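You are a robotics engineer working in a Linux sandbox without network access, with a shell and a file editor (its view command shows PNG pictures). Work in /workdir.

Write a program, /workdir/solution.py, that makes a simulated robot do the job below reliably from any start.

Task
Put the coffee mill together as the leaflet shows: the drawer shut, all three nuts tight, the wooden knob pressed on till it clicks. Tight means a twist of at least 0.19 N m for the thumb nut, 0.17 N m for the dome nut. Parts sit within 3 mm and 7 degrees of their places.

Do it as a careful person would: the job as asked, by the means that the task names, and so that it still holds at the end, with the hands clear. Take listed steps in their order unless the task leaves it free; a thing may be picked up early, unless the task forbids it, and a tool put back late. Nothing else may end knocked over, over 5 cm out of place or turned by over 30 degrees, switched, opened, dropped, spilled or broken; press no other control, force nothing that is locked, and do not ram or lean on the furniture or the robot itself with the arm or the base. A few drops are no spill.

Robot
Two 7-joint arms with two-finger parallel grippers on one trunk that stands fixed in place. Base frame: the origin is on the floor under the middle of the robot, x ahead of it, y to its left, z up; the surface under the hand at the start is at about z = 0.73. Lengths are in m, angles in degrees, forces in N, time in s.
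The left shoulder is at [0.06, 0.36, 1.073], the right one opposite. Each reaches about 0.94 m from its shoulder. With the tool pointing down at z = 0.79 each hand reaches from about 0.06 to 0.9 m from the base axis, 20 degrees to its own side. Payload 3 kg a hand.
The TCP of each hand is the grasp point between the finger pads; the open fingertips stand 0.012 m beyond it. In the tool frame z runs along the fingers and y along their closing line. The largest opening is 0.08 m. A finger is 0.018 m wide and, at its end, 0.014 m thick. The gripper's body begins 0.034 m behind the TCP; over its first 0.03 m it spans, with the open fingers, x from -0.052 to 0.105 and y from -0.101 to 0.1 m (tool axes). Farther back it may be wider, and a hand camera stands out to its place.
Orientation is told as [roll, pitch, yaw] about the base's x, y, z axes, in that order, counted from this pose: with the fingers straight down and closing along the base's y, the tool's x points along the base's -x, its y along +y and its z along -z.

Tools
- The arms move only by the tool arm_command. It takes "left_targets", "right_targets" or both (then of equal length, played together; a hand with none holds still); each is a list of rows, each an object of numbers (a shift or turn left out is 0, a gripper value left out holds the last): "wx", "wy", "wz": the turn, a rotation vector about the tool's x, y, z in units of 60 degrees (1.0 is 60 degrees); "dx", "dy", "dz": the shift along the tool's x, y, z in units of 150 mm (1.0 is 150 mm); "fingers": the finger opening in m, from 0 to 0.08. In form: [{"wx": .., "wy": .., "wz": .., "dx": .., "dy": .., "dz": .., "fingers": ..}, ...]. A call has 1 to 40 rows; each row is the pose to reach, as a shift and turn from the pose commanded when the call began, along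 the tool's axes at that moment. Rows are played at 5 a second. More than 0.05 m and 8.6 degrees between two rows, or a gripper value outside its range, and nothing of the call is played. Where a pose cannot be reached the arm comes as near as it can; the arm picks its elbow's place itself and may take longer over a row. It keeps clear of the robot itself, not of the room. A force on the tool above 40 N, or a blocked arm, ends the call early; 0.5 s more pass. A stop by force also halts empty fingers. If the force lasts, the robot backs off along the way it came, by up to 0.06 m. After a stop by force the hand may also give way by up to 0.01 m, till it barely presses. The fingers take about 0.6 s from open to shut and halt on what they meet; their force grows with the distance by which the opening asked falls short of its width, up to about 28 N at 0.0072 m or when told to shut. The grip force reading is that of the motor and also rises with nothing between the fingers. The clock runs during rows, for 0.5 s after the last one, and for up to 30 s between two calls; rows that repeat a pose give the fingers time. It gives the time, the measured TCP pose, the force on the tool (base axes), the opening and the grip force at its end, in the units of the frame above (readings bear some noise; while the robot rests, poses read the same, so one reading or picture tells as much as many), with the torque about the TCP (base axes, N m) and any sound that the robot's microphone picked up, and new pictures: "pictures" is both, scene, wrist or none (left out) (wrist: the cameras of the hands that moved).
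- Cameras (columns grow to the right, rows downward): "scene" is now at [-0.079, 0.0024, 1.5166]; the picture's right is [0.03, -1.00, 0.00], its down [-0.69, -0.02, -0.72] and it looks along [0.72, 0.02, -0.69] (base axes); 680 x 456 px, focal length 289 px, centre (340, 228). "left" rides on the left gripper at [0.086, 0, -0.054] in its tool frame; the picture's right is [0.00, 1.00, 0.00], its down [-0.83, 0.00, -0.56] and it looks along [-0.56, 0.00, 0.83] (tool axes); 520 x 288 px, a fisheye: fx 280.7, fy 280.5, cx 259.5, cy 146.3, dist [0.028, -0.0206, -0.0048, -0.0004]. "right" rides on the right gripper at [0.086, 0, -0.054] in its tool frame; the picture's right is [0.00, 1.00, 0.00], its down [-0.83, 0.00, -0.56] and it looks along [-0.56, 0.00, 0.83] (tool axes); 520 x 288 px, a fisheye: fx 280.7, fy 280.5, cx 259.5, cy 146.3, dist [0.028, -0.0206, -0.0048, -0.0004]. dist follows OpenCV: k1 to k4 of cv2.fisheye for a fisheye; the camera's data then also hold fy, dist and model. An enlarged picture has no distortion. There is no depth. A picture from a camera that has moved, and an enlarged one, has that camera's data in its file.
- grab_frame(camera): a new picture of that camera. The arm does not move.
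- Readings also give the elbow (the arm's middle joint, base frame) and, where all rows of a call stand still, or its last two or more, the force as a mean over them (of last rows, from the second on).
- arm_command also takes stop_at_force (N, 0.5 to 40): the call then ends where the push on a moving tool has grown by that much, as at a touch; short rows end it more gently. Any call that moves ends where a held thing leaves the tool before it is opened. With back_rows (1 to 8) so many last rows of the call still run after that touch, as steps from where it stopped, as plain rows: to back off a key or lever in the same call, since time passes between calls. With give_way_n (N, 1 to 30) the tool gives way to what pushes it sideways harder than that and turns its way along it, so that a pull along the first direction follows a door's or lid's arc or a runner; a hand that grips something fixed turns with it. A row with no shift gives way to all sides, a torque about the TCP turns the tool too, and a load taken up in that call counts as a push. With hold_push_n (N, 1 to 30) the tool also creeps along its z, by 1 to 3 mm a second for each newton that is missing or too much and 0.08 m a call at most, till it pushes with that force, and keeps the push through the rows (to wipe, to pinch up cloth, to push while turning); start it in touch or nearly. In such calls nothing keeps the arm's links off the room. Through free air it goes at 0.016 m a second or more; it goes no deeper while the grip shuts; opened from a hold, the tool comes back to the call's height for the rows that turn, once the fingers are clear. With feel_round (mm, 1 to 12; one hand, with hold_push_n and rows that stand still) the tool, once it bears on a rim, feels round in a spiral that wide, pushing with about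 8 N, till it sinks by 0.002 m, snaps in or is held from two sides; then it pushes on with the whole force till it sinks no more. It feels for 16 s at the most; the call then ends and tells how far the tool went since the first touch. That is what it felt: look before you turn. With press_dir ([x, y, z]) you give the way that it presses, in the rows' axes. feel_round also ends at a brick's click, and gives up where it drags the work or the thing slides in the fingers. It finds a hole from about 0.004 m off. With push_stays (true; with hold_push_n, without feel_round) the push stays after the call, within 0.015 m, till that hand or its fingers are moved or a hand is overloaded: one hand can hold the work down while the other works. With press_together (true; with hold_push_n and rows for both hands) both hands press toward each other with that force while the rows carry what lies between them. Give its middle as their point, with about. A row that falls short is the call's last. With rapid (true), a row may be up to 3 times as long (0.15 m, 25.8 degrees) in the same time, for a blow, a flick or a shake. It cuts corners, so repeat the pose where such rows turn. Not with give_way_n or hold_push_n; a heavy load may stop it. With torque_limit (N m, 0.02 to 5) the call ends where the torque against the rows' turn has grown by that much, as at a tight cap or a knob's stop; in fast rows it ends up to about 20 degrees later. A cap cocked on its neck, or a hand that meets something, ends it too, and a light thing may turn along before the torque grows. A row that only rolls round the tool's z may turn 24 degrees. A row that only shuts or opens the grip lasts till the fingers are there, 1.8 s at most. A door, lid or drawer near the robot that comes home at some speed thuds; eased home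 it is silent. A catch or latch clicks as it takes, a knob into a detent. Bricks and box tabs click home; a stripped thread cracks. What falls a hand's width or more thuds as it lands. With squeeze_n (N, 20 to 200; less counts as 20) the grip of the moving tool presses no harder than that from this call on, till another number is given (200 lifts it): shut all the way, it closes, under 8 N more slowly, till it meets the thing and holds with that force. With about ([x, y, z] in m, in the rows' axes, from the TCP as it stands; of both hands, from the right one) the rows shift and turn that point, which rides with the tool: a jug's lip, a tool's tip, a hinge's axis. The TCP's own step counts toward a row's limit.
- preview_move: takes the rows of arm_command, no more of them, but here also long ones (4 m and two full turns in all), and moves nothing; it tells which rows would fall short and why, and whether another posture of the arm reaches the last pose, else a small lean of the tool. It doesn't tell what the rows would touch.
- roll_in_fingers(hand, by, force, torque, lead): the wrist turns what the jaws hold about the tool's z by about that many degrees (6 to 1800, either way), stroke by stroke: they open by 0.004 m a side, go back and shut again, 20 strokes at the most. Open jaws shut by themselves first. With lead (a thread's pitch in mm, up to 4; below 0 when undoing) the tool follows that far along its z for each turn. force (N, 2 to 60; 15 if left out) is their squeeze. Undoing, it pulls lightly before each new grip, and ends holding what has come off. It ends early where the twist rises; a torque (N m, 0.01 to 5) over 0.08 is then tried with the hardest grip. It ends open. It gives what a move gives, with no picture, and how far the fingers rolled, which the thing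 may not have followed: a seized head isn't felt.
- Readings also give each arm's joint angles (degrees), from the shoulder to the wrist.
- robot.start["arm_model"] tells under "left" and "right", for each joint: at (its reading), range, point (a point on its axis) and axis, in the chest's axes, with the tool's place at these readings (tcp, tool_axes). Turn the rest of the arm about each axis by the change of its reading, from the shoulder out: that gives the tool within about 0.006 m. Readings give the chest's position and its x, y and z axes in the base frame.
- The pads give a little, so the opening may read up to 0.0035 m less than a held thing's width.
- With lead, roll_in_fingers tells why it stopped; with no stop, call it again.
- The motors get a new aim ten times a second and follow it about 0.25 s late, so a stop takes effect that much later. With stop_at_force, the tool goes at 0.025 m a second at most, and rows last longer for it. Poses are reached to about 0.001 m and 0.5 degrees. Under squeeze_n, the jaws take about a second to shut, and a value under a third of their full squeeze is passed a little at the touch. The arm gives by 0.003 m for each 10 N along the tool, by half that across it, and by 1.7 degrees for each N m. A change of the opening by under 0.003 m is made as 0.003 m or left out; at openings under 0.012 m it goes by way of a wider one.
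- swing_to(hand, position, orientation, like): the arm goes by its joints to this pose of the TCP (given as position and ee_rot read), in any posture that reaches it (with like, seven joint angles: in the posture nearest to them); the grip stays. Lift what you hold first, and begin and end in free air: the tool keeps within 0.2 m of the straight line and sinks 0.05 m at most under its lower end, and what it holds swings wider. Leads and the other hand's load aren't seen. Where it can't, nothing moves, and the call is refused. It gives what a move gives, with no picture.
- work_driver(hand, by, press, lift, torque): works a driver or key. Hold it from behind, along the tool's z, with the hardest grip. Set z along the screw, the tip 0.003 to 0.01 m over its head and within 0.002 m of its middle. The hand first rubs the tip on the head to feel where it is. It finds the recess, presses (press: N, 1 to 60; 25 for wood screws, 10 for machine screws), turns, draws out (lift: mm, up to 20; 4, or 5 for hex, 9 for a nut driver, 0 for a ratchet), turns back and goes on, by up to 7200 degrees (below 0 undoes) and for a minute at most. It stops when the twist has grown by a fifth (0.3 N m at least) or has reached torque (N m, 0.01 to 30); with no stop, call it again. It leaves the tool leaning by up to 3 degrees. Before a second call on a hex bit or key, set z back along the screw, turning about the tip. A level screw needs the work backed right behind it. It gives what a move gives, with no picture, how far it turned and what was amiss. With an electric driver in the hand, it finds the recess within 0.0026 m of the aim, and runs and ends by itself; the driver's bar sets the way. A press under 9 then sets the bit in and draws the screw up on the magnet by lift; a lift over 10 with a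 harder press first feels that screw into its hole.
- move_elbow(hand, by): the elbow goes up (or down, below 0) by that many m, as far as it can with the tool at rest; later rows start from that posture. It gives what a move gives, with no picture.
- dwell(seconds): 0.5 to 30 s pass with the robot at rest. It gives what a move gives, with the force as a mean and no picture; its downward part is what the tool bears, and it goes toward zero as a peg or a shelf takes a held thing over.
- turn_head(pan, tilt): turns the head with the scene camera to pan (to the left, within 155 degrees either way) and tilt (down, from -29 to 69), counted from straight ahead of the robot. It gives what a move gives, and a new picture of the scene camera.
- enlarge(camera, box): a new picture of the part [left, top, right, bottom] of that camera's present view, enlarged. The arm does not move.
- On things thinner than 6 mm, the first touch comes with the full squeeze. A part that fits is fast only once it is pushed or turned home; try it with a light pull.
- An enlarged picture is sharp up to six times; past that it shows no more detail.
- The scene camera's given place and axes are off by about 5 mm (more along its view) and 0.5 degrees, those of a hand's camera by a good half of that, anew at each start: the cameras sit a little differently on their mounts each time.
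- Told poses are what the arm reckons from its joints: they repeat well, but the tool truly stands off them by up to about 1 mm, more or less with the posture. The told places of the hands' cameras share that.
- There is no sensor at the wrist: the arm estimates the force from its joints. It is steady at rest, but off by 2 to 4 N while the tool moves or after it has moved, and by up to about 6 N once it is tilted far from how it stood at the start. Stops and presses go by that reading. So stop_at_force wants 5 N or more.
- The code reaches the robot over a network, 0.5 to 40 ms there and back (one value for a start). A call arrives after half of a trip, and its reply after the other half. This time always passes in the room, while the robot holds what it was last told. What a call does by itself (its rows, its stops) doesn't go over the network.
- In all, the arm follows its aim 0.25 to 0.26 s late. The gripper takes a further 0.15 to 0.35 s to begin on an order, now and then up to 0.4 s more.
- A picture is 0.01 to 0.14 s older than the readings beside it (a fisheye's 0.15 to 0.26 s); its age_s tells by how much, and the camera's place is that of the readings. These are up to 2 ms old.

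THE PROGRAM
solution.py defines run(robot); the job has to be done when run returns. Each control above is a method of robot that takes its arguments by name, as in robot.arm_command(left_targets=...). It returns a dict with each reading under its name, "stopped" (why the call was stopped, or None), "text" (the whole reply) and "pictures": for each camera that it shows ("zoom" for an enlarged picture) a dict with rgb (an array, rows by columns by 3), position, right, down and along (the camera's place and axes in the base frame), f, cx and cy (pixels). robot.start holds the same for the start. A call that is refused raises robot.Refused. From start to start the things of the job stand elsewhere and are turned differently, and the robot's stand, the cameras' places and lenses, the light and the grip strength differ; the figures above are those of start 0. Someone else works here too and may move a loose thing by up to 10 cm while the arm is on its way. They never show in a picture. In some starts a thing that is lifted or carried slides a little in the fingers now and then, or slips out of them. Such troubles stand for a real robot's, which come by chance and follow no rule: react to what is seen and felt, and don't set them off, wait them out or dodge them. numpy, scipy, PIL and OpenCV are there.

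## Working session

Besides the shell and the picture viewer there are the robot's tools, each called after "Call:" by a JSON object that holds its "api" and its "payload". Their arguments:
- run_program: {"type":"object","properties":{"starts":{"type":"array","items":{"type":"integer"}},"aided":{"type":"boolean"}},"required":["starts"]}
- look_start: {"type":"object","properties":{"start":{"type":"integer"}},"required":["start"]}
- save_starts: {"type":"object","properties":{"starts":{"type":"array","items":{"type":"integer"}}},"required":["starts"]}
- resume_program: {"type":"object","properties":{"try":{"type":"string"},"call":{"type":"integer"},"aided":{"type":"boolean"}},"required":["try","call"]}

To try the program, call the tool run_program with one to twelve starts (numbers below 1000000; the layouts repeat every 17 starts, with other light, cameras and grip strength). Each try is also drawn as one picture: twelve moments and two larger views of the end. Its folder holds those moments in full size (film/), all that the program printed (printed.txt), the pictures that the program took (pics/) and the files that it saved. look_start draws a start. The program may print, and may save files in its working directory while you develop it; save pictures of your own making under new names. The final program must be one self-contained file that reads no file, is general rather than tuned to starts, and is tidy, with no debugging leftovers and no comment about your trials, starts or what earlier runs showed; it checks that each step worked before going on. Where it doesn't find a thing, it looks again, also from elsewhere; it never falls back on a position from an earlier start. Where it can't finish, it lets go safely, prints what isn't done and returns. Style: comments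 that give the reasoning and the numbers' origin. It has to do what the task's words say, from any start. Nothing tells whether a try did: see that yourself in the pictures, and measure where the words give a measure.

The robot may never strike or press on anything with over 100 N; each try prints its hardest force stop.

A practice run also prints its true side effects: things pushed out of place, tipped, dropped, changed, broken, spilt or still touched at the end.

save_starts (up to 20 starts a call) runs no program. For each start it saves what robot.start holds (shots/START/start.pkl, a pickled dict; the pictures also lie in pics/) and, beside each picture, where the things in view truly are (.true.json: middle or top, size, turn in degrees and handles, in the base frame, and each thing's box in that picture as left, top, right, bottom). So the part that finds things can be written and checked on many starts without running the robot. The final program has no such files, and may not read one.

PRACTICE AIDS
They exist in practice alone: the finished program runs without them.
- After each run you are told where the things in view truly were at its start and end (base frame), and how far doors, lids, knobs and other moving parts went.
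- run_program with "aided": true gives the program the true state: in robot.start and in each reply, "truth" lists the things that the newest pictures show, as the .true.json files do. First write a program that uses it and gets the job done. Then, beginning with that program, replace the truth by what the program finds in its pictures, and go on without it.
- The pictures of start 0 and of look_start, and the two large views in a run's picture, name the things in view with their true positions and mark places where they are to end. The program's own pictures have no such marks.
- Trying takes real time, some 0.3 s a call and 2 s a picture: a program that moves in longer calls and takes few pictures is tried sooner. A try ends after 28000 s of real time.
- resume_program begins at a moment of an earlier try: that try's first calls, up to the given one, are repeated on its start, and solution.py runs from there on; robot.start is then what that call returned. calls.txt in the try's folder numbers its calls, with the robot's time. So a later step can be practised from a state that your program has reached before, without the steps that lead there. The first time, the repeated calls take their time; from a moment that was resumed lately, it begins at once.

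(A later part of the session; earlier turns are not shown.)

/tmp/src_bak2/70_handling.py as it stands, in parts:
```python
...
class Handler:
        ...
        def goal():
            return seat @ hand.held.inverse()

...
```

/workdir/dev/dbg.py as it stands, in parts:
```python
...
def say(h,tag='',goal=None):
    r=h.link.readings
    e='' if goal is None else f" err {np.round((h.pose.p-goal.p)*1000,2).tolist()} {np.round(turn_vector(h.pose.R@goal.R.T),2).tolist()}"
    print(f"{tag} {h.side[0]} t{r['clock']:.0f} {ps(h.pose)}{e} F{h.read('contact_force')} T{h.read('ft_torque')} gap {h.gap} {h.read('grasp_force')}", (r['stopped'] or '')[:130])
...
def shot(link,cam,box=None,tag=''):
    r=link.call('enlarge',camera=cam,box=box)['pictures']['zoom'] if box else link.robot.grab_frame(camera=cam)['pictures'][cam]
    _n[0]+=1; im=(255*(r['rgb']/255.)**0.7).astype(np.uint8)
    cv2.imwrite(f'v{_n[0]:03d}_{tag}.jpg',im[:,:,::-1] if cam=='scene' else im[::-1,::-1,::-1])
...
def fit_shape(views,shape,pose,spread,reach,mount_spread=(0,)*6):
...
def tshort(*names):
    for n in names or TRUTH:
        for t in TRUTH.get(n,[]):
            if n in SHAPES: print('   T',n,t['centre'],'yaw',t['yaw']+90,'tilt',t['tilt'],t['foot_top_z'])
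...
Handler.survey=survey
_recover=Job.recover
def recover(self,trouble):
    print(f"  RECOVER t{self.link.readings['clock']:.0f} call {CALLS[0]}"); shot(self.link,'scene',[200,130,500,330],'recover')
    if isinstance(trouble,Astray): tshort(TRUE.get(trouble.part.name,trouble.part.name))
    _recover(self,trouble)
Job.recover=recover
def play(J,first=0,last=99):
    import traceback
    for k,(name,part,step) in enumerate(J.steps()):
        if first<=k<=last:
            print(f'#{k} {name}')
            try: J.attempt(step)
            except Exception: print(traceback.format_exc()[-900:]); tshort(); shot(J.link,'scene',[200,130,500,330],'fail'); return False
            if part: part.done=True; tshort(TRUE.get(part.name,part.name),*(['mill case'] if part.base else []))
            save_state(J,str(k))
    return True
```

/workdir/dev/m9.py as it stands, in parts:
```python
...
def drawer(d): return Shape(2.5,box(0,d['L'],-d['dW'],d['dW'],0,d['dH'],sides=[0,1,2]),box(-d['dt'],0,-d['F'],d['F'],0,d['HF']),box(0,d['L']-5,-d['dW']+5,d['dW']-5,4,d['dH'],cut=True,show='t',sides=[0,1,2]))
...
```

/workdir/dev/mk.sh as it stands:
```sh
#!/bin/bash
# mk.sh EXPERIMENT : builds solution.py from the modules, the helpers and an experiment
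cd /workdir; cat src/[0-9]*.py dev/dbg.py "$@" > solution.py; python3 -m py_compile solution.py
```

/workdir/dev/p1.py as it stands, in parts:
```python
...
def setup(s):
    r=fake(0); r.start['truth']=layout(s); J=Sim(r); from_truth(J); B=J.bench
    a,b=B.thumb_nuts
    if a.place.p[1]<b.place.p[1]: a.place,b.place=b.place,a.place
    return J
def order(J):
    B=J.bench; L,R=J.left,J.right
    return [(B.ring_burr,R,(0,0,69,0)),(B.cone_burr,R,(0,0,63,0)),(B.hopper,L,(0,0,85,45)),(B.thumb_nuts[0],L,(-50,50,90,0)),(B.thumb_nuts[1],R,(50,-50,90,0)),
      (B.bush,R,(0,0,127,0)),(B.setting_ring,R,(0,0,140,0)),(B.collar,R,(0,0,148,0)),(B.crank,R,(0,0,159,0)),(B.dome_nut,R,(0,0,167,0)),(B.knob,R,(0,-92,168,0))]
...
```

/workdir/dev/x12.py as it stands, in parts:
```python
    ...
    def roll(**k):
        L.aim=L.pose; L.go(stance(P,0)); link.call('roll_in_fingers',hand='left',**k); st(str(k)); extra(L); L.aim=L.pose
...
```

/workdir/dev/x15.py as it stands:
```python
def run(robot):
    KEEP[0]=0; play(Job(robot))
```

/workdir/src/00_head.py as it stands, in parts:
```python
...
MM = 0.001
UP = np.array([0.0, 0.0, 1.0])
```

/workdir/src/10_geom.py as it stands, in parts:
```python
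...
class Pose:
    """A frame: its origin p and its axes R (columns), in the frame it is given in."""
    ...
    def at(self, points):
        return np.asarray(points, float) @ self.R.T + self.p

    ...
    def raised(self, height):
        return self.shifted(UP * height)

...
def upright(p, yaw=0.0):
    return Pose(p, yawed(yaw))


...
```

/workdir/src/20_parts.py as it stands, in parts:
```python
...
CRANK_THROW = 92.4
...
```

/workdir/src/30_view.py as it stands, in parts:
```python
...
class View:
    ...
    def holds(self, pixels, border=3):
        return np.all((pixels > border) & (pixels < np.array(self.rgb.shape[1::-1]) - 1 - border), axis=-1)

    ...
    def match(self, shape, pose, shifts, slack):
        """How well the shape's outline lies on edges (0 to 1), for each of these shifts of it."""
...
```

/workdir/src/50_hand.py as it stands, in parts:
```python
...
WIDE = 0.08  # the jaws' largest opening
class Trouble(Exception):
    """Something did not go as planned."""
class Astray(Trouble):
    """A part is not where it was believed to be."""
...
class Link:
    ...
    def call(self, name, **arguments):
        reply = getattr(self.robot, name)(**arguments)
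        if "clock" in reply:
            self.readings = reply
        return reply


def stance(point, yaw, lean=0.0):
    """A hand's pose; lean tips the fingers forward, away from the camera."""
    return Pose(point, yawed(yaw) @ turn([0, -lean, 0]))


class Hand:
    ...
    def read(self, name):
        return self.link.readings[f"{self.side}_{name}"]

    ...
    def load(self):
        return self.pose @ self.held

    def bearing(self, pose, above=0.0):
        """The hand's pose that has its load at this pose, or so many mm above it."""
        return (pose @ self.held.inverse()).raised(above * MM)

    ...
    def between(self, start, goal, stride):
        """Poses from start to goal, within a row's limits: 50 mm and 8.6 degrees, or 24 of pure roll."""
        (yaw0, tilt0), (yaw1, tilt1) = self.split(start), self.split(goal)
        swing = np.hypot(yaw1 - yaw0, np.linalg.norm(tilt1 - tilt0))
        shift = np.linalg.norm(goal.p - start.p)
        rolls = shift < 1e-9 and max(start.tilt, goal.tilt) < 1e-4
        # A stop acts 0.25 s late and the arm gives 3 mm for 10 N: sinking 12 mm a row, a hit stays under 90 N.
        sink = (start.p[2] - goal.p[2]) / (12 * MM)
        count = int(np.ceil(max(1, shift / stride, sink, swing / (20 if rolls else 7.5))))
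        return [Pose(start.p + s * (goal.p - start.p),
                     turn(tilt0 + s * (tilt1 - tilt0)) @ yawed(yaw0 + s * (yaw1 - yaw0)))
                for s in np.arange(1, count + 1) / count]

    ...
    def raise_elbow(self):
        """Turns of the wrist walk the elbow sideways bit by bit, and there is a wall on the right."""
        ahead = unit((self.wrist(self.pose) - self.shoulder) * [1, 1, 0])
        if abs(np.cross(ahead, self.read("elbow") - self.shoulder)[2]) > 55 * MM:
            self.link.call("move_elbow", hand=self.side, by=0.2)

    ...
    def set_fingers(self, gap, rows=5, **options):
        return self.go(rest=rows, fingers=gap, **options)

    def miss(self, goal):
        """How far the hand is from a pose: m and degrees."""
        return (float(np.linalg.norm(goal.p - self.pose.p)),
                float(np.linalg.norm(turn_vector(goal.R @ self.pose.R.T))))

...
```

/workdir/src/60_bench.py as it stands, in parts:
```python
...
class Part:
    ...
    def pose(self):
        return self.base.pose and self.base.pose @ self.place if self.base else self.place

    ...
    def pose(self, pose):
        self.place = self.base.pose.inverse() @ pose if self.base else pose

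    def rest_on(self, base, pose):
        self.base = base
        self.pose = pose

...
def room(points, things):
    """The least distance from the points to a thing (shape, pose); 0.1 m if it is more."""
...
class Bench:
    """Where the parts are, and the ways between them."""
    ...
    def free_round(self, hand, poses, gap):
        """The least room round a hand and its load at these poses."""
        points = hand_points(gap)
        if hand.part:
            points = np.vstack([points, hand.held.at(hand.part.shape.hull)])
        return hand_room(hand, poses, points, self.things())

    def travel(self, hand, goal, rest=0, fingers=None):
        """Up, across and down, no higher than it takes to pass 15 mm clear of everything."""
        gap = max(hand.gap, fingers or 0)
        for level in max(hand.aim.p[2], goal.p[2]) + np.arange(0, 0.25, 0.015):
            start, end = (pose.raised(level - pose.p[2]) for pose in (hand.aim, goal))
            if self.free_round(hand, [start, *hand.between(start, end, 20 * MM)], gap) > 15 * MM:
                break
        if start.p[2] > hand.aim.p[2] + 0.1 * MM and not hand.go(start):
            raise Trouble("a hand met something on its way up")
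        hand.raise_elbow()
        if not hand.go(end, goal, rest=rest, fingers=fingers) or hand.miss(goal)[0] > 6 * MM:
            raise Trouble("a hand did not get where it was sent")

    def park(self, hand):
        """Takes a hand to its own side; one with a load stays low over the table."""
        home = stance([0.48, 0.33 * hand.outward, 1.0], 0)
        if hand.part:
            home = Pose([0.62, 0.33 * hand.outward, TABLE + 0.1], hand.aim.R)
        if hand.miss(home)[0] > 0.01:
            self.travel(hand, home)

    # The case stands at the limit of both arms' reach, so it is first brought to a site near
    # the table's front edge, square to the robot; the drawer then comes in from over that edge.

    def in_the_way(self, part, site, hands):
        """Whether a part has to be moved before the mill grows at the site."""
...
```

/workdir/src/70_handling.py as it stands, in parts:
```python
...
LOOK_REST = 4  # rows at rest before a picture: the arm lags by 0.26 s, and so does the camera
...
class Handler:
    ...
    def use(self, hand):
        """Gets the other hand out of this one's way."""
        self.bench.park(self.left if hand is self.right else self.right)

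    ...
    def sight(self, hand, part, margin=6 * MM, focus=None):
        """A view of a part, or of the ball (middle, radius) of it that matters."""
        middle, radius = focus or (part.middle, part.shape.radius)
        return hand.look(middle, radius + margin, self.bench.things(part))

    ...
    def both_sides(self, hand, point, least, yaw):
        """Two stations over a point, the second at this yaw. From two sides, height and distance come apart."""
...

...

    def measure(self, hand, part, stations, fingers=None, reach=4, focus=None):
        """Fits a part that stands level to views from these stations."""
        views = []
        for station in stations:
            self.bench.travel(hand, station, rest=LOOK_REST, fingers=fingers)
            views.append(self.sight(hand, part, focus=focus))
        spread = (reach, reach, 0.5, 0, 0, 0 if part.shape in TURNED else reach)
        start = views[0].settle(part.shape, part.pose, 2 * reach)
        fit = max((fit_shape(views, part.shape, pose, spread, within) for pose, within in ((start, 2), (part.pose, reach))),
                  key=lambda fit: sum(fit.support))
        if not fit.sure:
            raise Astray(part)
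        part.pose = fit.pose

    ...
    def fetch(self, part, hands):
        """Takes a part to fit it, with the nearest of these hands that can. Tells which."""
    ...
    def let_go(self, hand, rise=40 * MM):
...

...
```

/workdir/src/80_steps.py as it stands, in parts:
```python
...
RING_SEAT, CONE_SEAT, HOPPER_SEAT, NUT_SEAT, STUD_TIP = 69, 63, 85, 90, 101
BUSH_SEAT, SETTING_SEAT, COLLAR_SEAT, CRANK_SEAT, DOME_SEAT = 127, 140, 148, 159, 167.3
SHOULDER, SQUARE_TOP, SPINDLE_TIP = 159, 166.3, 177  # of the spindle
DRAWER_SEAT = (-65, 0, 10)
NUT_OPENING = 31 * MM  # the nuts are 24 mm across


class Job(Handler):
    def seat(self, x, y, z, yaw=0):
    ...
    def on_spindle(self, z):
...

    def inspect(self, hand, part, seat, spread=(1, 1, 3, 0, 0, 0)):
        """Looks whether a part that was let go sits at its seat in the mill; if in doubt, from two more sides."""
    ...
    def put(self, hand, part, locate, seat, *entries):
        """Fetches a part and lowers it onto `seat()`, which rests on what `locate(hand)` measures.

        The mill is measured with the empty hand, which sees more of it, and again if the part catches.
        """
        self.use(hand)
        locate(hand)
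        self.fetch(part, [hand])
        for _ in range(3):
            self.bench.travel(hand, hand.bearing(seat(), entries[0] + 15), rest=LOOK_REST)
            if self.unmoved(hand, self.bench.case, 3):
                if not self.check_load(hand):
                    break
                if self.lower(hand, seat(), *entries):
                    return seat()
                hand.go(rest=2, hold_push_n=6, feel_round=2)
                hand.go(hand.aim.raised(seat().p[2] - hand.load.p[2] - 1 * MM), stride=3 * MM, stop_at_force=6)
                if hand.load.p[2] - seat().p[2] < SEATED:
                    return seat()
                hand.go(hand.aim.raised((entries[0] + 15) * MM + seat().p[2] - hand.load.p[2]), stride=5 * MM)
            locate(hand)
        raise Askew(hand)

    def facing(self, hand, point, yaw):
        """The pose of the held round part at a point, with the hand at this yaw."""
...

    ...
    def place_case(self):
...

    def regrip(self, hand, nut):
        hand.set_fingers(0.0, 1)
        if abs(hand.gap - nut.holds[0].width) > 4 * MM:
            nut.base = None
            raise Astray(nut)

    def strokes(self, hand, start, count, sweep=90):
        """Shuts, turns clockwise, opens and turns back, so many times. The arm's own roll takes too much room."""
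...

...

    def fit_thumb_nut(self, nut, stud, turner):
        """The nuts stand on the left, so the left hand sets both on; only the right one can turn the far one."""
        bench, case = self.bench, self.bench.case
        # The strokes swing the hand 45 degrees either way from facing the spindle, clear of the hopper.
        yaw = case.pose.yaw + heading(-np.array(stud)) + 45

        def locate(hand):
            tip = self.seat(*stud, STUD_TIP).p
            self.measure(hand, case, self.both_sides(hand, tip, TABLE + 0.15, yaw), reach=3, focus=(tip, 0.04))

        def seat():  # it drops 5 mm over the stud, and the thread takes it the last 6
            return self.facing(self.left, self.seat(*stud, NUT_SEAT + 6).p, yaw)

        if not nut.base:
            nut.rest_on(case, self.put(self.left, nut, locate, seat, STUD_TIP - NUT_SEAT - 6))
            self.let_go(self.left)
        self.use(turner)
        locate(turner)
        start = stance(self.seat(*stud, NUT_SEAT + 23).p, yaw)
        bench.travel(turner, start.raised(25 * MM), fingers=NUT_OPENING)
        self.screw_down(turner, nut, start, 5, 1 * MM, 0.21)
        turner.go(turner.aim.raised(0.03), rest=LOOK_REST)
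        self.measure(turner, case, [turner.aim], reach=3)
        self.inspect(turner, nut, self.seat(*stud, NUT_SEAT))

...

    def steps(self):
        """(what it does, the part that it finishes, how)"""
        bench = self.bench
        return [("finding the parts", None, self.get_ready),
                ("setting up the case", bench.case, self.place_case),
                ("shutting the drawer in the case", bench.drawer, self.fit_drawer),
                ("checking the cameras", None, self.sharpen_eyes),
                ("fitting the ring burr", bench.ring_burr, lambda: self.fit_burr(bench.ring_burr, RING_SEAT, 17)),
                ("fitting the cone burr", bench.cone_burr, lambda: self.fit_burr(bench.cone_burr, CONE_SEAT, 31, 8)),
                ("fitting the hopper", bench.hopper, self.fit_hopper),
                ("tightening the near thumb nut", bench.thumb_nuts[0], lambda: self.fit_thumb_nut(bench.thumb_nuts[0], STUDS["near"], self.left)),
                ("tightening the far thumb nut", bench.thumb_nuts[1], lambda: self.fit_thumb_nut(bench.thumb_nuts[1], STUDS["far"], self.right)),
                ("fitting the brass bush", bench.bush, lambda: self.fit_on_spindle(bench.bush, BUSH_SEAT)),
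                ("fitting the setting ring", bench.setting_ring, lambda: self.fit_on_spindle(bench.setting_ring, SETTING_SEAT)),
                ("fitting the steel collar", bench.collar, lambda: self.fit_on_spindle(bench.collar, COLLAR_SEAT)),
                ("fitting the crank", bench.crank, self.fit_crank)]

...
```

```bash
cd /workdir; grep -v "^  elbow" runs/029_start0/printed.txt | cut -c1-190 | head -120
```

```text
#6 fitting the hopper
  fit[1] case (653.71,81.22,729.70 r[0.0, 0.0, -0.08]) d[-0.5, 0.95, -0.04] sup[0.95, 0.85, 0.96]
  fit[2] case (653.71,81.22,729.70 r[0.0, 0.0, -0.07]) d[0.5, 0.95, -0.04] sup[0.95, 0.85, 0.96]
  take hopper left t359 (819.55,169.60,780.00 r[0.0, 36.0, -161.46])
  fit[3] hopper (817.67,168.88,730.12 r[0.0, 0.0, 18.69]) d[0.12, 0.27, 0.12] sup[0.96]
  fit[4] hopper (817.68,168.88,730.13 r[0.0, 0.0, 18.69]) d[-1.87, -0.72, 0.13] sup[0.96]
  fit[5] hopper (818.05,169.21,730.37 r[0.0, 0.0, 18.69]) d[0.38, 0.34, 0.24] sup[0.94]
  taken gap 0.0284 27.7
  KEY t380.9 call 234 heard thud
the hopper was not where it should be; trying again
  RECOVER t381 call 234
   T copper hopper [0.819, 0.17, 0.753] yaw 18.0 tilt 0 [0.73, 0.777]
  survey t412 []
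  fit[11] case (653.66,81.15,729.72 r[0.0, 0.0, -0.15]) d[-0.96, -0.15, -0.28] sup[0.97, 0.75, 0.97]
  fit[12] case (653.66,81.14,729.72 r[0.0, 0.0, -0.15]) d[-0.96, 1.84, -0.28] sup[0.97, 0.75, 0.97]
  take hopper left t428 (821.66,170.70,780.00 r[0.0, 36.0, -161.84])
  fit[13] hopper (818.73,169.37,730.14 r[0.0, 0.0, 18.17]) d[0.06, -0.34, 0.14] sup[0.97]
  fit[14] hopper (818.74,169.37,730.14 r[0.0, 0.0, 18.17]) d[-2.93, -1.33, 0.14] sup[0.97]
  fit[15] hopper (818.71,169.33,730.51 r[0.0, 0.0, 18.17]) d[-0.01, -0.03, 0.37] sup[0.96]
  taken gap 0.0284 27.7
  fit[16] case (653.61,81.28,729.50 r[0.0, 0.0, -0.15]) d[-0.05, 0.15, -0.23] sup[0.94]
  load[17] hopper (29.31,0.00,-41.08 r[-0.09, 35.7, 179.84]) seen d [-0.19, 0.14, 0.38] [-0.11, -0.31, 0.12] [0.95, 0.96, 0.84]  gap 0.0284
  lowered hopper: -0.19 above, F [0.3, -1.6, 0.2]
  fit[18] hopper (653.25,81.39,815.30 r[0.0, 0.0, -135.03]) d[-0.42, 0.25, 0.58] sup[0.96]
   T copper hopper [0.653, 0.081, 0.838] yaw 225.0 tilt 0 [0.815, 0.862]
   T mill case [0.653, 0.08, 0.78] yaw 0.0 tilt 0 [0.73, 0.831]
== state 6 call 299 t 478.8 cpu 13
#7 tightening the near thumb nut
  fit[19] case (654.19,80.33,729.86 r[0.0, 0.0, -0.03]) d[1.53, 0.19, 0.14] sup[0.83, 0.83]
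  fit[20] case (654.63,80.28,730.55 r[0.0, 0.0, -0.1]) d[0.96, -0.86, 0.83] sup[0.83, 0.75]
  take thumb nut left t492 (597.16,310.81,753.00 r[0.0, 0.0, -20.23])
  fit[21] thumb (589.60,306.39,729.98 r[0.0, 0.0, 0.0]) d[0.44, 0.58, -0.02] sup[0.05, 0.01]
  fit[22] thumb (596.69,314.04,730.04 r[0.0, 0.0, 0.0]) d[-0.47, 3.23, 0.04] sup[0.03, 0.0]
the thumb nut was not where it should be; trying again
  RECOVER t503 call 309
   T thumb nut [0.581, 0.23, 0.741] yaw 8.0 tilt 0 [0.73, 0.752]
   T thumb nut [0.763, 0.297, 0.741] yaw 1.0 tilt 0 [0.73, 0.752]
  survey t531 []
  fit[28] case (653.83,80.40,730.16 r[0.0, 0.0, -0.11]) d[0.4, 1.09, 0.16] sup[0.91, 0.94]
  fit[29] case (653.83,80.40,730.16 r[0.0, 0.0, -0.11]) d[-0.6, 1.09, 0.16] sup[0.91, 0.94]
  take thumb nut left t542 (583.06,230.17,753.00 r[0.0, 0.0, -28.94])
  fit[30] thumb (581.81,230.17,729.94 r[0.0, 0.0, 0.0]) d[-0.25, 0.0, -0.06] sup[0.98, 0.9]
  fit[31] thumb (581.81,230.17,729.94 r[0.0, 0.0, 0.0]) d[-1.25, 0.0, -0.06] sup[0.98, 0.89]
  fit[32] thumb (580.76,230.54,730.81 r[0.0, 0.0, 0.0]) d[-1.05, 0.37, 0.87] sup[0.94]
  taken gap 0.0236 28.2
  fit[33] case (654.34,80.44,730.15 r[0.0, 0.0, -0.11]) d[0.51, 0.05, -0.01] sup[0.92]
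  load[34] thumb nut (-0.70,0.00,-23.06 r[0.0, 0.0, 28.9]) seen d [-0.55, -0.0, 0.34] [-0.18, -0.33, -0.0] [0.88, 0.91, 0.89]  gap 0.0236
  STOP l t576 (604.90,130.40,849.20 r[-0.2, -0.0, -0.3]) F[-1.4, 0.7, -1.5] T[-0.11, 0.1, 0.0] gap 0.0236 28.1 stopped in row 3 (left hand): the force on the tool changed by as much as was a
  lowered thumb nut: -0.02 above, F [-1.4, 0.7, -1.5]
  fit[35] case (654.22,80.44,729.80 r[0.0, 0.0, -0.08]) d[1.39, 0.04, -0.37] sup[0.95, 0.76]
  fit[36] case (654.69,80.43,730.47 r[0.0, 0.0, -0.25]) d[0.86, 0.03, 0.3] sup[0.95, 0.8]
  STOP l t692 (605.00,130.50,843.50 r[0.1, 0.2, -27.9]) F[-0.1, 0.3, -2.4] T[0.02, -0.04, -0.05] gap 0.0236 28.1 stopped in row 4 (left hand): the torque grew by the amount asked; the comman
  roll 40.0 None
  STOP l t713 (604.90,130.40,843.80 r[0.0, -0.2, -46.8]) F[0.6, 1.1, -3.0] T[-0.15, 0.0, -0.03] gap 0.0236 27.9 stopped in row 6 (left hand): the torque grew by the amount asked; the command
  roll 40.0 None
  STOP l t741 (605.40,131.10,843.40 r[-0.2, -0.2, -8.6]) F[-0.5, 1.0, -2.1] T[0.09, 0.11, -0.13] gap 0.0236 28.0 stopped in row 3 (left hand): the torque grew by the amount asked; the comman
  roll 40.0 None
  STOP l t768 (605.00,130.00,843.20 r[-0.1, 0.0, -24.8]) F[-0.6, 1.6, -2.9] T[-0.07, 0.02, -0.05] gap 0.0236 28.2 stopped in row 3 (left hand): the torque grew by the amount asked; the comma
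  roll 2.0 the twist at the wrist rose to the torque asked for
  fit[37] case (654.40,80.68,730.51 r[0.0, 0.0, -1.2]) d[-0.29, -0.75, 0.04] sup[0.73]
  fit[38] case (654.57,80.53,730.48 r[0.0, 0.0, -1.01]) d[-0.13, 0.1, 0.02] sup[0.78]
  fit[39] thumb (604.44,130.93,820.52 r[0.0, 0.0, -1.01]) d[-1.02, -0.47, 0.04] sup[0.87]
   T thumb nut [0.605, 0.131, 0.831] yaw 20.0 tilt 0 [0.82, 0.842]
   T thumb nut [0.763, 0.297, 0.741] yaw 1.0 tilt 0 [0.73, 0.752]
   T mill case [0.653, 0.079, 0.78] yaw -1.0 tilt 0 [0.73, 0.831]
== state 7 call 442 t 793.1 cpu 22
#8 tightening the far thumb nut
  fit[40] case (653.27,79.38,729.73 r[0.0, 0.0, -1.22]) d[-0.3, -0.14, -0.75] sup[0.88, 0.91]
  fit[41] case (653.27,79.39,729.73 r[0.0, 0.0, -1.23]) d[-1.3, -1.14, -0.75] sup[0.88, 0.91]
  take thumb nut left t800 (764.95,298.35,753.00 r[0.0, 0.0, -20.0])
  fit[42] thumb (762.95,297.37,730.04 r[0.0, 0.0, 0.0]) d[0.01, 0.02, 0.04] sup[0.88, 0.9]
  fit[43] thumb (762.95,297.37,730.04 r[0.0, 0.0, 0.0]) d[-2.0, -0.98, 0.04] sup[0.87, 0.9]
  fit[44] thumb (762.01,297.68,731.01 r[0.0, 0.0, 0.0]) d[-0.94, 0.31, 0.97] sup[0.98]
  taken gap 0.0236 28.5
  fit[45] case (652.93,79.34,729.71 r[0.0, 0.0, -1.22]) d[-0.33, -0.04, -0.02] sup[0.96]
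  load[46] thumb nut (-0.12,0.00,-22.86 r[0.07, 0.19, 19.8]) seen d [0.09, 0.0, 0.71] [-0.18, -1.49, -0.0] [0.86, 0.86, 0.75]  gap 0.0236
  STOP l t836 (701.70,28.30,848.30 r[0.0, -0.1, 179.5]) F[-0.9, 0.0, -2.5] T[0.0, 0.03, 0.06] gap 0.0236 27.7 stopped in row 3 (left hand): the force on the tool changed by as much as was as
  lowered thumb nut: -0.29 above, F [-0.9, 0.0, -2.5]
  fit[47] case (652.81,79.51,729.49 r[0.0, 0.0, -1.4]) d[1.54, 0.13, -0.25] sup[0.9, 0.97]
  fit[48] case (652.81,79.51,729.48 r[0.0, 0.0, -1.4]) d[-0.46, 0.13, -0.25] sup[0.9, 0.97]
  STOP r t943 (701.70,28.10,843.20 r[-0.2, 0.0, 96.3]) F[0.6, 0.1, 0.6] T[0.14, 0.15, 0.05] gap 0.0236 27.8 stopped in row 9 (right hand): the torque grew by the amount asked; the commanded 
  roll 40.0 None
  STOP r t968 (702.20,28.30,843.00 r[0.0, -0.1, 163.7]) F[0.5, -0.3, -0.7] T[0.13, -0.08, -0.02] gap 0.0236 28.4 stopped in row 3 (right hand): the torque grew by the amount asked; the comma
  roll 40.0 None
  STOP r t1003 (701.90,28.20,842.80 r[0.1, 0.1, 166.4]) F[1.5, -1.8, 1.9] T[0.39, -0.05, 0.07] gap 0.0236 28.6 stopped in row 3 (right hand): the torque grew by the amount asked; the command
  roll 40.0 None
  STOP r t1024 (701.90,28.00,843.00 r[0.3, 0.1, 134.6]) F[0.0, -0.5, 0.8] T[0.24, -0.15, -0.07] gap 0.0236 28.1 stopped in row 6 (right hand): the torque grew by the amount asked; the comman
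  roll 40.0 None
  STOP r t1057 (702.00,28.10,842.40 r[-0.3, 0.0, 171.9]) F[0.3, -1.7, 0.4] T[0.19, -0.12, -0.11] gap 0.0236 27.7 stopped in row 3 (right hand): the torque grew by the amount asked; the comma
  roll 40.0 None
a nut does not come tight; trying again
  RECOVER t1072 call 549
  fit[50] case (653.26,79.91,729.82 r[0.0, 0.0, -2.45]) d[0.46, 0.4, 0.33] sup[0.94, 0.97]
  fit[51] case (653.26,79.91,729.82 r[0.0, 0.0, -2.44]) d[0.45, 0.4, 0.33] sup[0.94, 0.97]
the hand was stopped while it turned a nut; trying again
  RECOVER t1156 call 577
  fit[53] case (655.97,75.80,729.77 r[0.0, 0.0, -1.72]) d[-0.29, -0.11, -0.04] sup[0.11, 0.15]
  fit[54] case (652.63,80.55,730.02 r[0.0, 0.0, -3.72]) d[-0.63, 0.64, 0.21] sup[0.16, 0.18]
the case was not where it should be; trying again
  RECOVER t1170 call 588
   T mill case [0.657, 0.106, 0.78] yaw -11.0 tilt 0 [0.73, 0.831]
  survey t1200 []
  fit[60] case (656.61,105.69,729.56 r[0.0, 0.0, -10.75]) d[0.85, -0.24, -0.44] sup[0.93, 0.85]
  fit[61] case (656.61,105.69,729.55 r[0.0, 0.0, -10.75]) d[-1.15, 0.76, -0.45] sup[0.93, 0.84]
the thumb nut was not where it should be; trying again
  RECOVER t1269 call 635
   T thumb nut [0.645, 0.212, 0.831] yaw -16.0 tilt 0 [0.82, 0.842]
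   T thumb nut [0.661, 0.071, 0.831] yaw 139.0 tilt 0 [0.82, 0.842]
solution.py", line 1599, in attempt
    self.recover(trouble)
    ~~~~~~~~~~~~^^^^^^^^^
  File "solution.py", line 1742, in recover
    _recover(self,trouble)
    ~~~~~~~~^^^^^^^^^^^^^^
  File "solution.py", line 1590, in recover
    self.survey()
    ~~~~~~~~~~~^^
  File "solution.py", line 1726, in survey
    r=_survey(self); row=[]
  File "solution.py", line 1132, in survey
```

```bash
cd /workdir; python3 - <<'E'
def sub(f,a,b,n=1):
    s=open(f).read(); assert a in s,(f,a); open(f,'w').write(s.replace(a,b,n))
def cut(f,a,b,new):
    s=open(f).read(); i=s.index(a); j=s.index(b,i) if b else len(s); open(f,'w').write(s[:i]+new+s[j:])
f='src/60_bench.py'
cut(f,"    def travel(","    def park(",'''    def travel(self, hand, goal, rest=0, fingers=None):
        """Up, across and down, no higher than it takes to pass 15 mm clear of everything."""
        gap = max(hand.gap, fingers or 0)

        def clear(poses, level):
            return self.free_round(hand, [pose.raised(level - pose.p[2]) for pose in poses], gap) > 15 * MM

        way = [hand.aim, *hand.between(hand.aim, goal.raised(hand.aim.p[2] - goal.p[2]), 20 * MM)]
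        levels = max(hand.aim.p[2], goal.p[2]) + np.arange(0, 0.25, 0.015)
        level = next((level for level in levels if clear(way, level)), levels[-1])
        path = [way[0].raised(level - way[0].p[2]), goal.raised(level - goal.p[2]), goal]
        # A load goes slowly and stays low till it has to rise, so that it comes to no harm if it is dropped.
        for k in range(len(way) - 1 if hand.part else 0, 0, -1):
            path[0] = way[k].raised(level - way[k].p[2])
            while level - 0.015 >= hand.aim.p[2] and clear(way[:k + 1], level - 0.015):
                level -= 0.015
            path[:0] = [way[k - 1].raised(level - way[k].p[2]), way[k].raised(level - way[k].p[2])]
        if path[0].p[2] > hand.aim.p[2] + 0.1 * MM and not hand.go(path[0]):
            raise Trouble("a hand met something on its way up")
        hand.raise_elbow()
        stride = (20 if hand.part else 40) * MM
        if not hand.go(*path[1:], stride=stride, rest=rest, fingers=fingers) or hand.miss(goal)[0] > 6 * MM:
            raise Trouble("a hand did not get where it was sent")

''')
f='src/50_hand.py'
sub(f,'''        count = int(np.ceil(max(1, shift / stride, sink, swing / (20 if rolls else 7.5))))
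''','''        count = int(np.ceil(max(shift / stride, sink, swing / (20 if rolls else 7.5)) - 1e-6))
''')
f='src/70_handling.py'
sub(f,"fingers=None, reach=4, focus=None):","fingers=None, reach=4, rise=0.5, focus=None):")
sub(f,'''        """Fits a part that stands level to views from these stations."""''','''        """Fits a part that stands level to views from these stations; it may be off by reach, and rise in height."""''')
sub(f,"spread = (reach, reach, 0.5, 0,","spread = (reach, reach, rise, 0,")
f='src/80_steps.py'
sub(f,"NUT_OPENING = 31 * MM  # the nuts are 24 mm across\n","""NUT_OPENING = 31 * MM  # the nuts are 24 mm across
PITCH = 1 * MM
TIGHT = 0.23  # N m: a fifth more than the task asks, and well under the 0.35 that turns the mill on the table
""")
cut(f,"    def regrip(","    def fit_thumb_nut(",'''    def strokes(self, hand, count):
        """Shuts, turns a quarter clockwise, opens and turns back, so many times: thrice as fast as the arm's own roll."""
        poses = [hand.aim @ upright([0, 0, 0], -angle) for angle in np.linspace(0, 90, 5)]
        rows = hand.rows(poses[:1], 0.0) + hand.rows(poses[1:]) + hand.rows(poses[-1:], NUT_OPENING) + hand.rows(poses[-2::-1])
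        if self.link.call("arm_command", **{hand.side + "_targets": rows * count})["stopped"]:
            hand.aim = hand.pose
            raise Trouble("the hand was stopped while it turned a nut")

    def screw_down(self, hand, nut, seat, yaw):
        """Runs a nut down to the point `seat` and tightens it, with strokes that begin at this yaw."""
        hold, height = nut.holds[0], nut.pose.p[2] - seat[2]
        self.bench.travel(hand, stance(seat + hold.point + (height + 20 * MM) * UP, yaw), fingers=NUT_OPENING)
        for _ in range(30):
            start = stance(seat + hold.point + height * UP, yaw)
            hand.go(start, stride=5 * MM, rest=LOOK_REST, fingers=NUT_OPENING)
            # The camera tells how far the nut still has to go, to about 0.4 mm.
            view, heights = self.sight(hand, nut), np.arange(-1, 10, 0.5)[:, None] * MM * UP
            guess = upright(seat + heights[view.match(nut.shape, upright(seat), heights, 0.4 * MM).argmax()])
            fit = fit_shape([view], nut.shape, guess, (0.2, 0.2, 2, 0, 0, 0), 1)
            if fit.sure:
                height = max(0, fit.pose.p[2] - seat[2])
            count = min(4, int(4 * (height - 0.6 * MM) / PITCH))
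            if count > 0 or not fit.sure:
                hand.set_fingers(0.0, 1)
                if abs(hand.gap - hold.width) > 4 * MM:
                    nut.base = None
                    raise Astray(nut)
            if count > 0:
                hand.go(start.raised(-1 * MM))  # a push of 3 N makes the thread take
                self.strokes(hand, count)
                height -= count * PITCH / 4
            else:
                # Only the arm's own roll feels the twist finely enough. Longer strokes would swing into the mill.
                reply = self.link.call("roll_in_fingers", hand=hand.side, by=80, force=15, torque=TIGHT)
                hand.aim = hand.pose
                if "torque asked for" in (reply["stopped"] or ""):
                    hand.go(stance(start.p, hand.aim.yaw), fingers=NUT_OPENING, rest=2)
                    hand.go(hand.aim.raised(30 * MM), stride=10 * MM, rest=LOOK_REST)
                    return
        raise Trouble(f"the {nut.name} does not come tight")

''')
cut(f,"        start = stance(self.seat(*stud, NUT_SEAT + 23).p, yaw)","        self.measure(turner, case","        self.screw_down(turner, nut, self.seat(*stud, NUT_SEAT).p, yaw)\n")
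sub(f,"    def steps(",'''    def find_crank(self, hand):
        crank = self.bench.crank
        self.measure(hand, crank, self.both_sides(hand, crank.middle, crank.top + 30 * MM, crank.pose.yaw + 90), reach=3)

    def on_pin(self, z):
        """A point of the crank's pin, z mm over the crank's underside."""
        return self.bench.crank.pose.at(np.array([0, -CRANK_THROW, z]) * MM)

    def fit_dome_nut(self):
        """The spindle turns freely, so the right hand blocks the crank while the left one turns the nut."""
        bench, nut, left, right = self.bench, self.bench.dome_nut, self.left, self.right
        if not nut.base:
            place = self.put(right, nut, self.find_spindle, lambda: self.facing(right, self.on_spindle(DOME_SEAT + 6), 30),
                             SPINDLE_TIP - DOME_SEAT - 6)
            nut.rest_on(bench.case, place)
            self.let_go(right)
        self.use(right)
        self.find_crank(right)
        # Leaning far out, the right hand leaves the left one room. Its fingers stand loosely astride the pin.
        fork = stance(self.on_pin(23.5), bench.crank.pose.yaw + 90, 65)
        bench.travel(right, fork @ Pose(0.04 * UP), fingers=0.03)
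        if not right.go(fork, stride=5 * MM, stop_at_force=10):
            raise Trouble("the right hand did not get round the crank's pin")
        right.set_fingers(0.011, 3)
        try:
            yaw = bench.crank.pose.yaw - 45
            self.measure(left, nut, [stance(nut.pose.p + 0.05 * UP, yaw - back) for back in (90, 0)], WIDE, reach=2, rise=3)
            seat = np.array([*nut.pose.p[:2], self.on_spindle(DOME_SEAT)[2]])
            self.screw_down(left, nut, seat, yaw)
            nut.pose = upright(seat)
        finally:
            right.set_fingers(0.03, 3)
            right.go(fork @ Pose(0.05 * UP), stride=10 * MM)
        bench.travel(left, stance(nut.pose.p + [-0.03, 0.2, 0.09], -90))
        self.use(right)
        self.find_crank(right)
        self.inspect(right, nut, upright(self.on_spindle(DOME_SEAT)))

    def fit_knob(self):
        bench, knob, left, right = self.bench, self.bench.knob, self.left, self.right
        yaw = bench.crank.pose.yaw + 90
        self.put(right, knob, self.find_crank, lambda: self.facing(right, self.on_pin(8.3 + 8), yaw), 10)
        # The pin stands 19 mm out over the case's foot, so the left hand keeps the mill from tipping.
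        rest = self.seat(0, 58, 85 + 15) @ stance([0, 0, 0], -90, 35)
        bench.travel(left, rest.raised(15 * MM), fingers=0.0)
        left.go(rest.raised(-2 * MM), stride=3 * MM, stop_at_force=8)
        say(left, 'down', rest)
        for force in 4, 8, 12, 16, 20, 24, 28, 30:
            right.go(rest=8, hold_push_n=force)
            say(right, f'press {force} h={(right.load.p[2] - self.on_pin(8.3)[2]) / MM:.2f}')
            if "click" in str(self.link.readings.get("heard")):
                break
        shot(self.link, 'right'); tshort('wooden knob', 'crank', 'mill case', 'cone burr')
        self.let_go(right)
        left.go(rest.raised(60 * MM), stride=10 * MM)
        self.use(right)
        self.inspect(right, knob, upright(self.on_pin(8.3)))

    def steps(''')
sub(f,'''bench.crank, self.fit_crank)]''','''bench.crank, self.fit_crank),
                ("tightening the dome nut", bench.dome_nut, self.fit_dome_nut),
                ("pressing the knob on", bench.knob, self.fit_knob)]''')
f='dev/dbg.py'
sub(f,"_recover=Job.recover\n",'''_travel=Bench.travel
def travel(self,hand,goal,*a,**k):
    try: _travel(self,hand,goal,*a,**k)
    except Astray: say(hand,'  LOST'); raise
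    except Trouble: say(hand,'  MISS',goal); print('   joints',hand.read('joint angles'),hand.link.readings['text'][:200].replace('\\n',' ')); raise
Bench.travel=travel
_recover=Job.recover
''')
sub(f,"""            if part: part.done=True;""","""            if part: part.done=True;""")
sub(f,"""        if first<=k<=last:
            print(f'#{k} {name}')""","""        if first<=k<=last:
            print(f'#{k} {name}'); SUM.append(f"#{k}:{J.link.readings['clock']:.0f}")""")
sub(f,"def play(J,first=0,last=99):","""SUM=[]
def play(J,first=0,last=99):
    r=_play(J,first,last); shot(J.link,'scene',[250,150,430,300],'end'); tshort()
    print(' '*3000); print('SUMMARY',r,' '.join(SUM))
def _play(J,first=0,last=99):""")
sub(f,"""except Exception: print(traceback.format_exc()[-900:]); tshort(); shot""","""except Exception as e: print(traceback.format_exc()[-900:]); SUM.append(repr(e)); shot""")
sub(f,"""    if isinstance(trouble,Astray): tshort(""","""    SUM.append(f'[{trouble}]')
    if isinstance(trouble,Astray): tshort(""")
E
dev/mk.sh dev/x15.py; cat > dev/t1.py <<'E'
__name__='x'; exec(open('/workdir/dev/p1.py').read())
J=setup(0); B=J.bench; J.place_case(); J.left.part=None; B.drawer.held=False; B.drawer.rest_on(B.case,J.seat(*DRAWER_SEAT))
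for part,hand,seat in order(J)[:7]: part.rest_on(B.case,J.seat(*seat))
h=J.right; J.fetch(B.collar,[h]); h.aim=(B.collar.pose@h.grip.pose).raised(.015)
def go(self,*goals,stride=.04,**k):
    s=self.aim; n=0
    for g in goals:
        for p in self.between(s,g,stride): print(np.round(p.p*1000).astype(int).tolist(),round(p.yaw),end='; '); n+=1
        s=g
    self.aim=s; print(n); return True
Hand.go=go; Hand.raise_elbow=lambda s:0; Hand.miss=lambda s,g:(0,0); Hand.gap=0.018
t=time.time(); B.travel(h,h.bearing(J.facing(h,J.on_spindle(148),30),44)); print(time.time()-t)
E
OMP_NUM_THREADS=1 python3 dev/t1.py
```

```text
[605, -297, 770] 22; 1
[607, -278, 770] 22; [609, -258, 770] 22; [612, -239, 770] 23; [614, -220, 770] 23; [616, -200, 770] 24; [618, -181, 770] 24; [621, -162, 770] 25; [623, -142, 770] 25; [625, -123, 770] 25; [628, -103, 770] 26; [628, -103, 785] 26; [628, -103, 800] 26; [630, -84, 800] 26; [632, -65, 800] 27; [632, -65, 815] 27; [634, -45, 815] 27; [634, -45, 830] 27; [634, -45, 845] 27; [637, -26, 845] 27; [639, -7, 845] 28; [639, -7, 860] 28; [639, -7, 875] 28; [639, -7, 890] 28; [641, 13, 890] 28; [643, 32, 890] 29; [643, 32, 905] 29; [643, 32, 920] 29; [643, 32, 935] 29; [646, 51, 935] 29; [646, 51, 950] 29; [648, 71, 950] 30; [650, 90, 950] 30; [650, 90, 943] 30; [650, 90, 935] 30; 34
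0.10378718376159668
```

```bash
cd /workdir; sed -i 's/entries\[0\] + 15/entries[0] + 17/g' src/80_steps.py; dev/mk.sh dev/x15.py
```

```text
(no output)
```

Call:
{"api": "run_program", "payload": {"starts": [0,1,15,12], "aided": true}}

```text
start 0: the program ran to its end; ended at 1441 s after 807 calls; force stops 0; side effects: none; picture: runs/030_start0/film.png
truly, at the start (base frame, m): mill case middle [0.783, -0.041, 0.78], turned -117.0 degrees; mill drawer middle [0.632, 0.194, 0.753], turned -83.0 degrees; ring burr middle [0.616, -0.068, 0.742], turned -84.0 degrees; cone burr middle [0.604, -0.199, 0.787], turned -89.0 degrees; copper hopper middle [0.818, 0.169, 0.753], turned -71.0 degrees; brass bush middle [0.634, -0.135, 0.736], turned -117.0 degrees; setting ring middle [0.693, -0.293, 0.734], turned -83.0 degrees; steel collar middle [0.605, -0.297, 0.735], turned -72.0 degrees; crank middle [0.747, -0.256, 0.743], turned -93.0 degrees; thumb nut middle [0.596, 0.309, 0.741], turned -80.0 degrees; thumb nut middle [0.763, 0.297, 0.741], turned -89.0 degrees; dome nut middle [0.779, -0.36, 0.741], turned -83.0 degrees; wooden knob middle [0.927, -0.17, 0.75], turned -80.0 degrees
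truly, at the end (base frame, m): mill case middle [0.664, 0.103, 0.78], turned -109.0 degrees; mill drawer middle [0.64, 0.112, 0.763], turned -109.0 degrees; ring burr middle [0.663, 0.103, 0.811], turned -120.0 degrees; cone burr middle [0.663, 0.103, 0.85], turned -97.0 degrees; copper hopper middle [0.664, 0.104, 0.838], turned -64.0 degrees; brass bush middle [0.664, 0.103, 0.863], turned -109.0 degrees; setting ring middle [0.663, 0.103, 0.874], turned -102.0 degrees; steel collar middle [0.605, -0.297, 0.735], turned -72.0 degrees; crank middle [0.747, -0.256, 0.743], turned -93.0 degrees; thumb nut middle [0.632, 0.167, 0.831], turned -91.0 degrees; thumb nut middle [0.695, 0.04, 0.831], turned 68.0 degrees; dome nut middle [0.779, -0.36, 0.741], turned -83.0 degrees; wooden knob middle [0.927, -0.17, 0.75], turned -80.0 degrees; black lead middle [0.656, 0.534, 0.732]; leaflet middle [1.073, -0.073, 0.863], turned -90.0 degrees; black plug middle [0.778, 0.486, 0.736], turned -90.0 degrees
                                                                                                                                                                                                                                                                                                                                                                                                                                                                                                                                                                                                                                                                                                                                                                                                                                                                                                                                                                                                                                                                                                                                                                                                                                                                                                                                                                                                                                        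                                                                                                                                                                                                                                                                                                                                                                                                                                                                                                                                                                                                                                                                                                                                                           
SUMMARY False #0:0 #1:106 #2:162 #3:202 #4:254 #5:301 #6:346 #7:432 #8:639 [the case was not where it should be] [the thumb nut does not come tight] #9:1202 #10:1280 [a hand did not get where it was sent] [the setting ring was not where it should be] [a hand did not get where it was sent] [the setting ring was not where it should be] Trouble('a hand did not get where it was sent')

start 1: the program ran to its end; ended at 924 s after 508 calls; force stops 0; side effects: none; picture: runs/030_start1/film.png
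truly, at the start (base frame, m): mill case middle [0.773, -0.035, 0.78], turned -112.0 degrees; mill drawer middle [0.639, 0.166, 0.753], turned -93.0 degrees; ring burr middle [0.591, -0.078, 0.742], turned -87.0 degrees; cone burr middle [0.586, -0.162, 0.787], turned -127.0 degrees; copper hopper middle [0.811, 0.218, 0.753], turned -69.0 degrees; brass bush middle [0.701, -0.209, 0.736], turned -74.0 degrees; setting ring middle [0.701, -0.263, 0.734], turned -90.0 degrees; steel collar middle [0.743, -0.332, 0.735], turned -84.0 degrees; crank middle [0.777, -0.215, 0.743], turned -65.0 degrees; thumb nut middle [0.62, 0.338, 0.741], turned -102.0 degrees; thumb nut middle [0.636, 0.284, 0.741], turned -59.0 degrees; dome nut middle [0.912, -0.351, 0.741], turned -126.0 degrees; wooden knob middle [0.878, -0.272, 0.75], turned -129.0 degrees
truly, at the end (base frame, m): mill case middle [0.659, 0.122, 0.78], turned -118.0 degrees; mill drawer middle [0.64, 0.131, 0.763], turned -118.0 degrees; ring burr middle [0.659, 0.122, 0.811], turned -127.0 degrees; cone burr middle [0.659, 0.121, 0.85], turned -154.0 degrees; copper hopper middle [0.659, 0.122, 0.838], turned 108.0 degrees; brass bush middle [0.701, -0.209, 0.736], turned -74.0 degrees; setting ring middle [0.701, -0.263, 0.734], turned -90.0 degrees; steel collar middle [0.743, -0.332, 0.735], turned -84.0 degrees; crank middle [0.777, -0.215, 0.743], turned -65.0 degrees; thumb nut middle [0.638, 0.189, 0.831], turned -102.0 degrees; thumb nut middle [0.68, 0.054, 0.831], turned 99.0 degrees; dome nut middle [0.912, -0.351, 0.741], turned -126.0 degrees; wooden knob middle [0.878, -0.272, 0.75], turned -129.0 degrees; leaflet middle [1.045, 0.027, 0.863], turned -99.0 degrees
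                                                                                                                                                                                                                                                                                                                                                                                                                                                                                                                                                                                                                                                                                                                                                                                                                                                                                                                                                                                                                                                                                                                                                                                                                                                                                                                                                                                                                                                                                                                                                                                                                                                                                                                                                                                                                                                                                                                                                                                                                                                                                                                                                                                                                                                                                                 
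SUMMARY False #0:0 #1:104 #2:164 #3:204 #4:254 #5:292 #6:329 #7:394 #8:591 [the thumb nut was not where it should be] [a hand did not get where it was sent] [the thumb nut was not where it should be] [a hand did not get where it was sent] Astray('the thumb nut was not where it should be')

start 15: the program ran to its end; ended at 1118 s after 652 calls; force stops 0; side effects: none; picture: runs/030_start15/film.png
truly, at the start (base frame, m): mill case middle [0.785, 0.012, 0.78], turned -89.0 degrees; mill drawer middle [0.661, 0.169, 0.753], turned -92.0 degrees; ring burr middle [0.631, -0.159, 0.742], turned -71.0 degrees; cone burr middle [0.645, -0.338, 0.787], turned -79.0 degrees; copper hopper middle [0.833, 0.21, 0.753], turned -97.0 degrees; brass bush middle [0.759, -0.093, 0.736], turned -109.0 degrees; setting ring middle [0.713, -0.262, 0.734], turned -68.0 degrees; steel collar middle [0.722, -0.352, 0.735], turned -103.0 degrees; crank middle [0.792, -0.224, 0.743], turned -114.0 degrees; thumb nut middle [0.606, 0.298, 0.741], turned -95.0 degrees; thumb nut middle [0.698, 0.326, 0.741], turned -65.0 degrees; dome nut middle [0.795, -0.338, 0.741], turned -121.0 degrees; wooden knob middle [0.902, -0.199, 0.75], turned -71.0 degrees
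truly, at the end (base frame, m): mill case middle [0.65, 0.04, 0.78], turned -91.0 degrees; mill drawer middle [0.629, 0.04, 0.763], turned -91.0 degrees; ring burr middle [0.65, 0.04, 0.811], turned -61.0 degrees; cone burr middle [0.65, 0.04, 0.85], turned -81.0 degrees; copper hopper middle [0.65, 0.04, 0.838], turned 134.0 degrees; brass bush middle [0.65, 0.04, 0.863], turned -71.0 degrees; setting ring middle [0.65, 0.04, 0.874], turned -62.0 degrees; steel collar middle [0.722, -0.352, 0.735], turned -103.0 degrees; crank middle [0.792, -0.224, 0.743], turned -114.0 degrees; thumb nut middle [0.699, -0.01, 0.831], turned 99.0 degrees; thumb nut middle [0.601, 0.091, 0.831], turned -56.0 degrees; dome nut middle [0.795, -0.338, 0.741], turned -121.0 degrees; wooden knob middle [0.902, -0.199, 0.75], turned -71.0 degrees; black lead middle [0.656, 0.534, 0.732]; black plug middle [0.778, 0.486, 0.736], turned -90.0 degrees
                                                                                                                                                                                                                                                                                                                                                                                                                                                                                                                                                                                                                                                                                                                                                                                                                                                                                                                                                                                                                                                                                                                                                                                                                                                                                                                                                                                                                                                                                                                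                                                                                                                                                                                                                                                                                                                                                                                                                                                                                                                                                                                                                                                                                                                                   
SUMMARY False #0:0 #1:108 #2:167 #3:206 #4:256 #5:299 #6:346 #7:411 #8:604 #9:794 #10:838 #11:893 [the steel collar was not where it should be] [the steel collar was not where it should be] [the steel collar was not where it should be] [the steel collar was not where it should be] Astray('the steel collar was not where it should be')

start 12: the program ran to its end; ended at 411 s after 312 calls; force stops 0; side effects: none; picture: runs/030_start12/film.png
truly, at the start (base frame, m): mill case middle [0.773, -0.026, 0.78], turned -87.0 degrees; mill drawer middle [0.636, 0.144, 0.753], turned -77.0 degrees; ring burr middle [0.584, -0.113, 0.742], turned -103.0 degrees; cone burr middle [0.623, -0.258, 0.787], turned -102.0 degrees; copper hopper middle [0.808, 0.236, 0.753], turned -80.0 degrees; brass bush middle [0.821, -0.134, 0.736], turned -98.0 degrees; setting ring middle [0.635, -0.183, 0.734], turned -89.0 degrees; steel collar middle [0.7, -0.311, 0.735], turned -73.0 degrees; crank middle [0.88, -0.117, 0.743], turned -90.0 degrees; thumb nut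 middle [0.703, 0.359, 0.741], turned -129.0 degrees; thumb nut middle [0.694, 0.279, 0.741], turned -88.0 degrees; dome nut middle [0.806, -0.259, 0.741], turned -113.0 degrees; wooden knob middle [0.796, -0.191, 0.75], turned -88.0 degrees
truly, at the end (base frame, m): mill case middle [0.773, -0.026, 0.78], turned -87.0 degrees; mill drawer middle [0.636, 0.144, 0.753], turned -77.0 degrees; ring burr middle [0.637, -0.132, 0.742], turned -102.0 degrees; cone burr middle [0.623, -0.258, 0.787], turned -102.0 degrees; copper hopper middle [0.808, 0.236, 0.753], turned -80.0 degrees; brass bush middle [0.821, -0.134, 0.736], turned -98.0 degrees; setting ring middle [0.635, -0.183, 0.734], turned -89.0 degrees; steel collar middle [0.7, -0.311, 0.735], turned -73.0 degrees; crank middle [0.88, -0.117, 0.743], turned -90.0 degrees; thumb nut middle [0.703, 0.359, 0.741], turned -129.0 degrees; thumb nut middle [0.694, 0.279, 0.741], turned -88.0 degrees; dome nut middle [0.806, -0.259, 0.741], turned -113.0 degrees; wooden knob middle [0.796, -0.191, 0.75], turned -88.0 degrees; black lead middle [0.656, 0.534, 0.732]; leaflet middle [1.06, -0.089, 0.863], turned -77.0 degrees; black plug middle [0.778, 0.486, 0.736], turned -90.0 degrees
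                                                                                                                                                                                                                                                                                                                                                                                                                                                                                                                                                                                                                                                                                                                                                                                                                                                                                                                                                                                                                                                                                                                                                                                                                                                                                                                                                                                                                                                                                                                                                                                                                                                                                                                                                                                                                                                                                                                                                                                                                                                                                                                                                                                                                                                                                                                                                 
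SUMMARY False #0:0 [the ring burr was not where it should be] [the ring burr was not where it should be] [the ring burr was not where it should be] [the ring burr was not where it should be] Astray('the ring burr was not where it should be')
```

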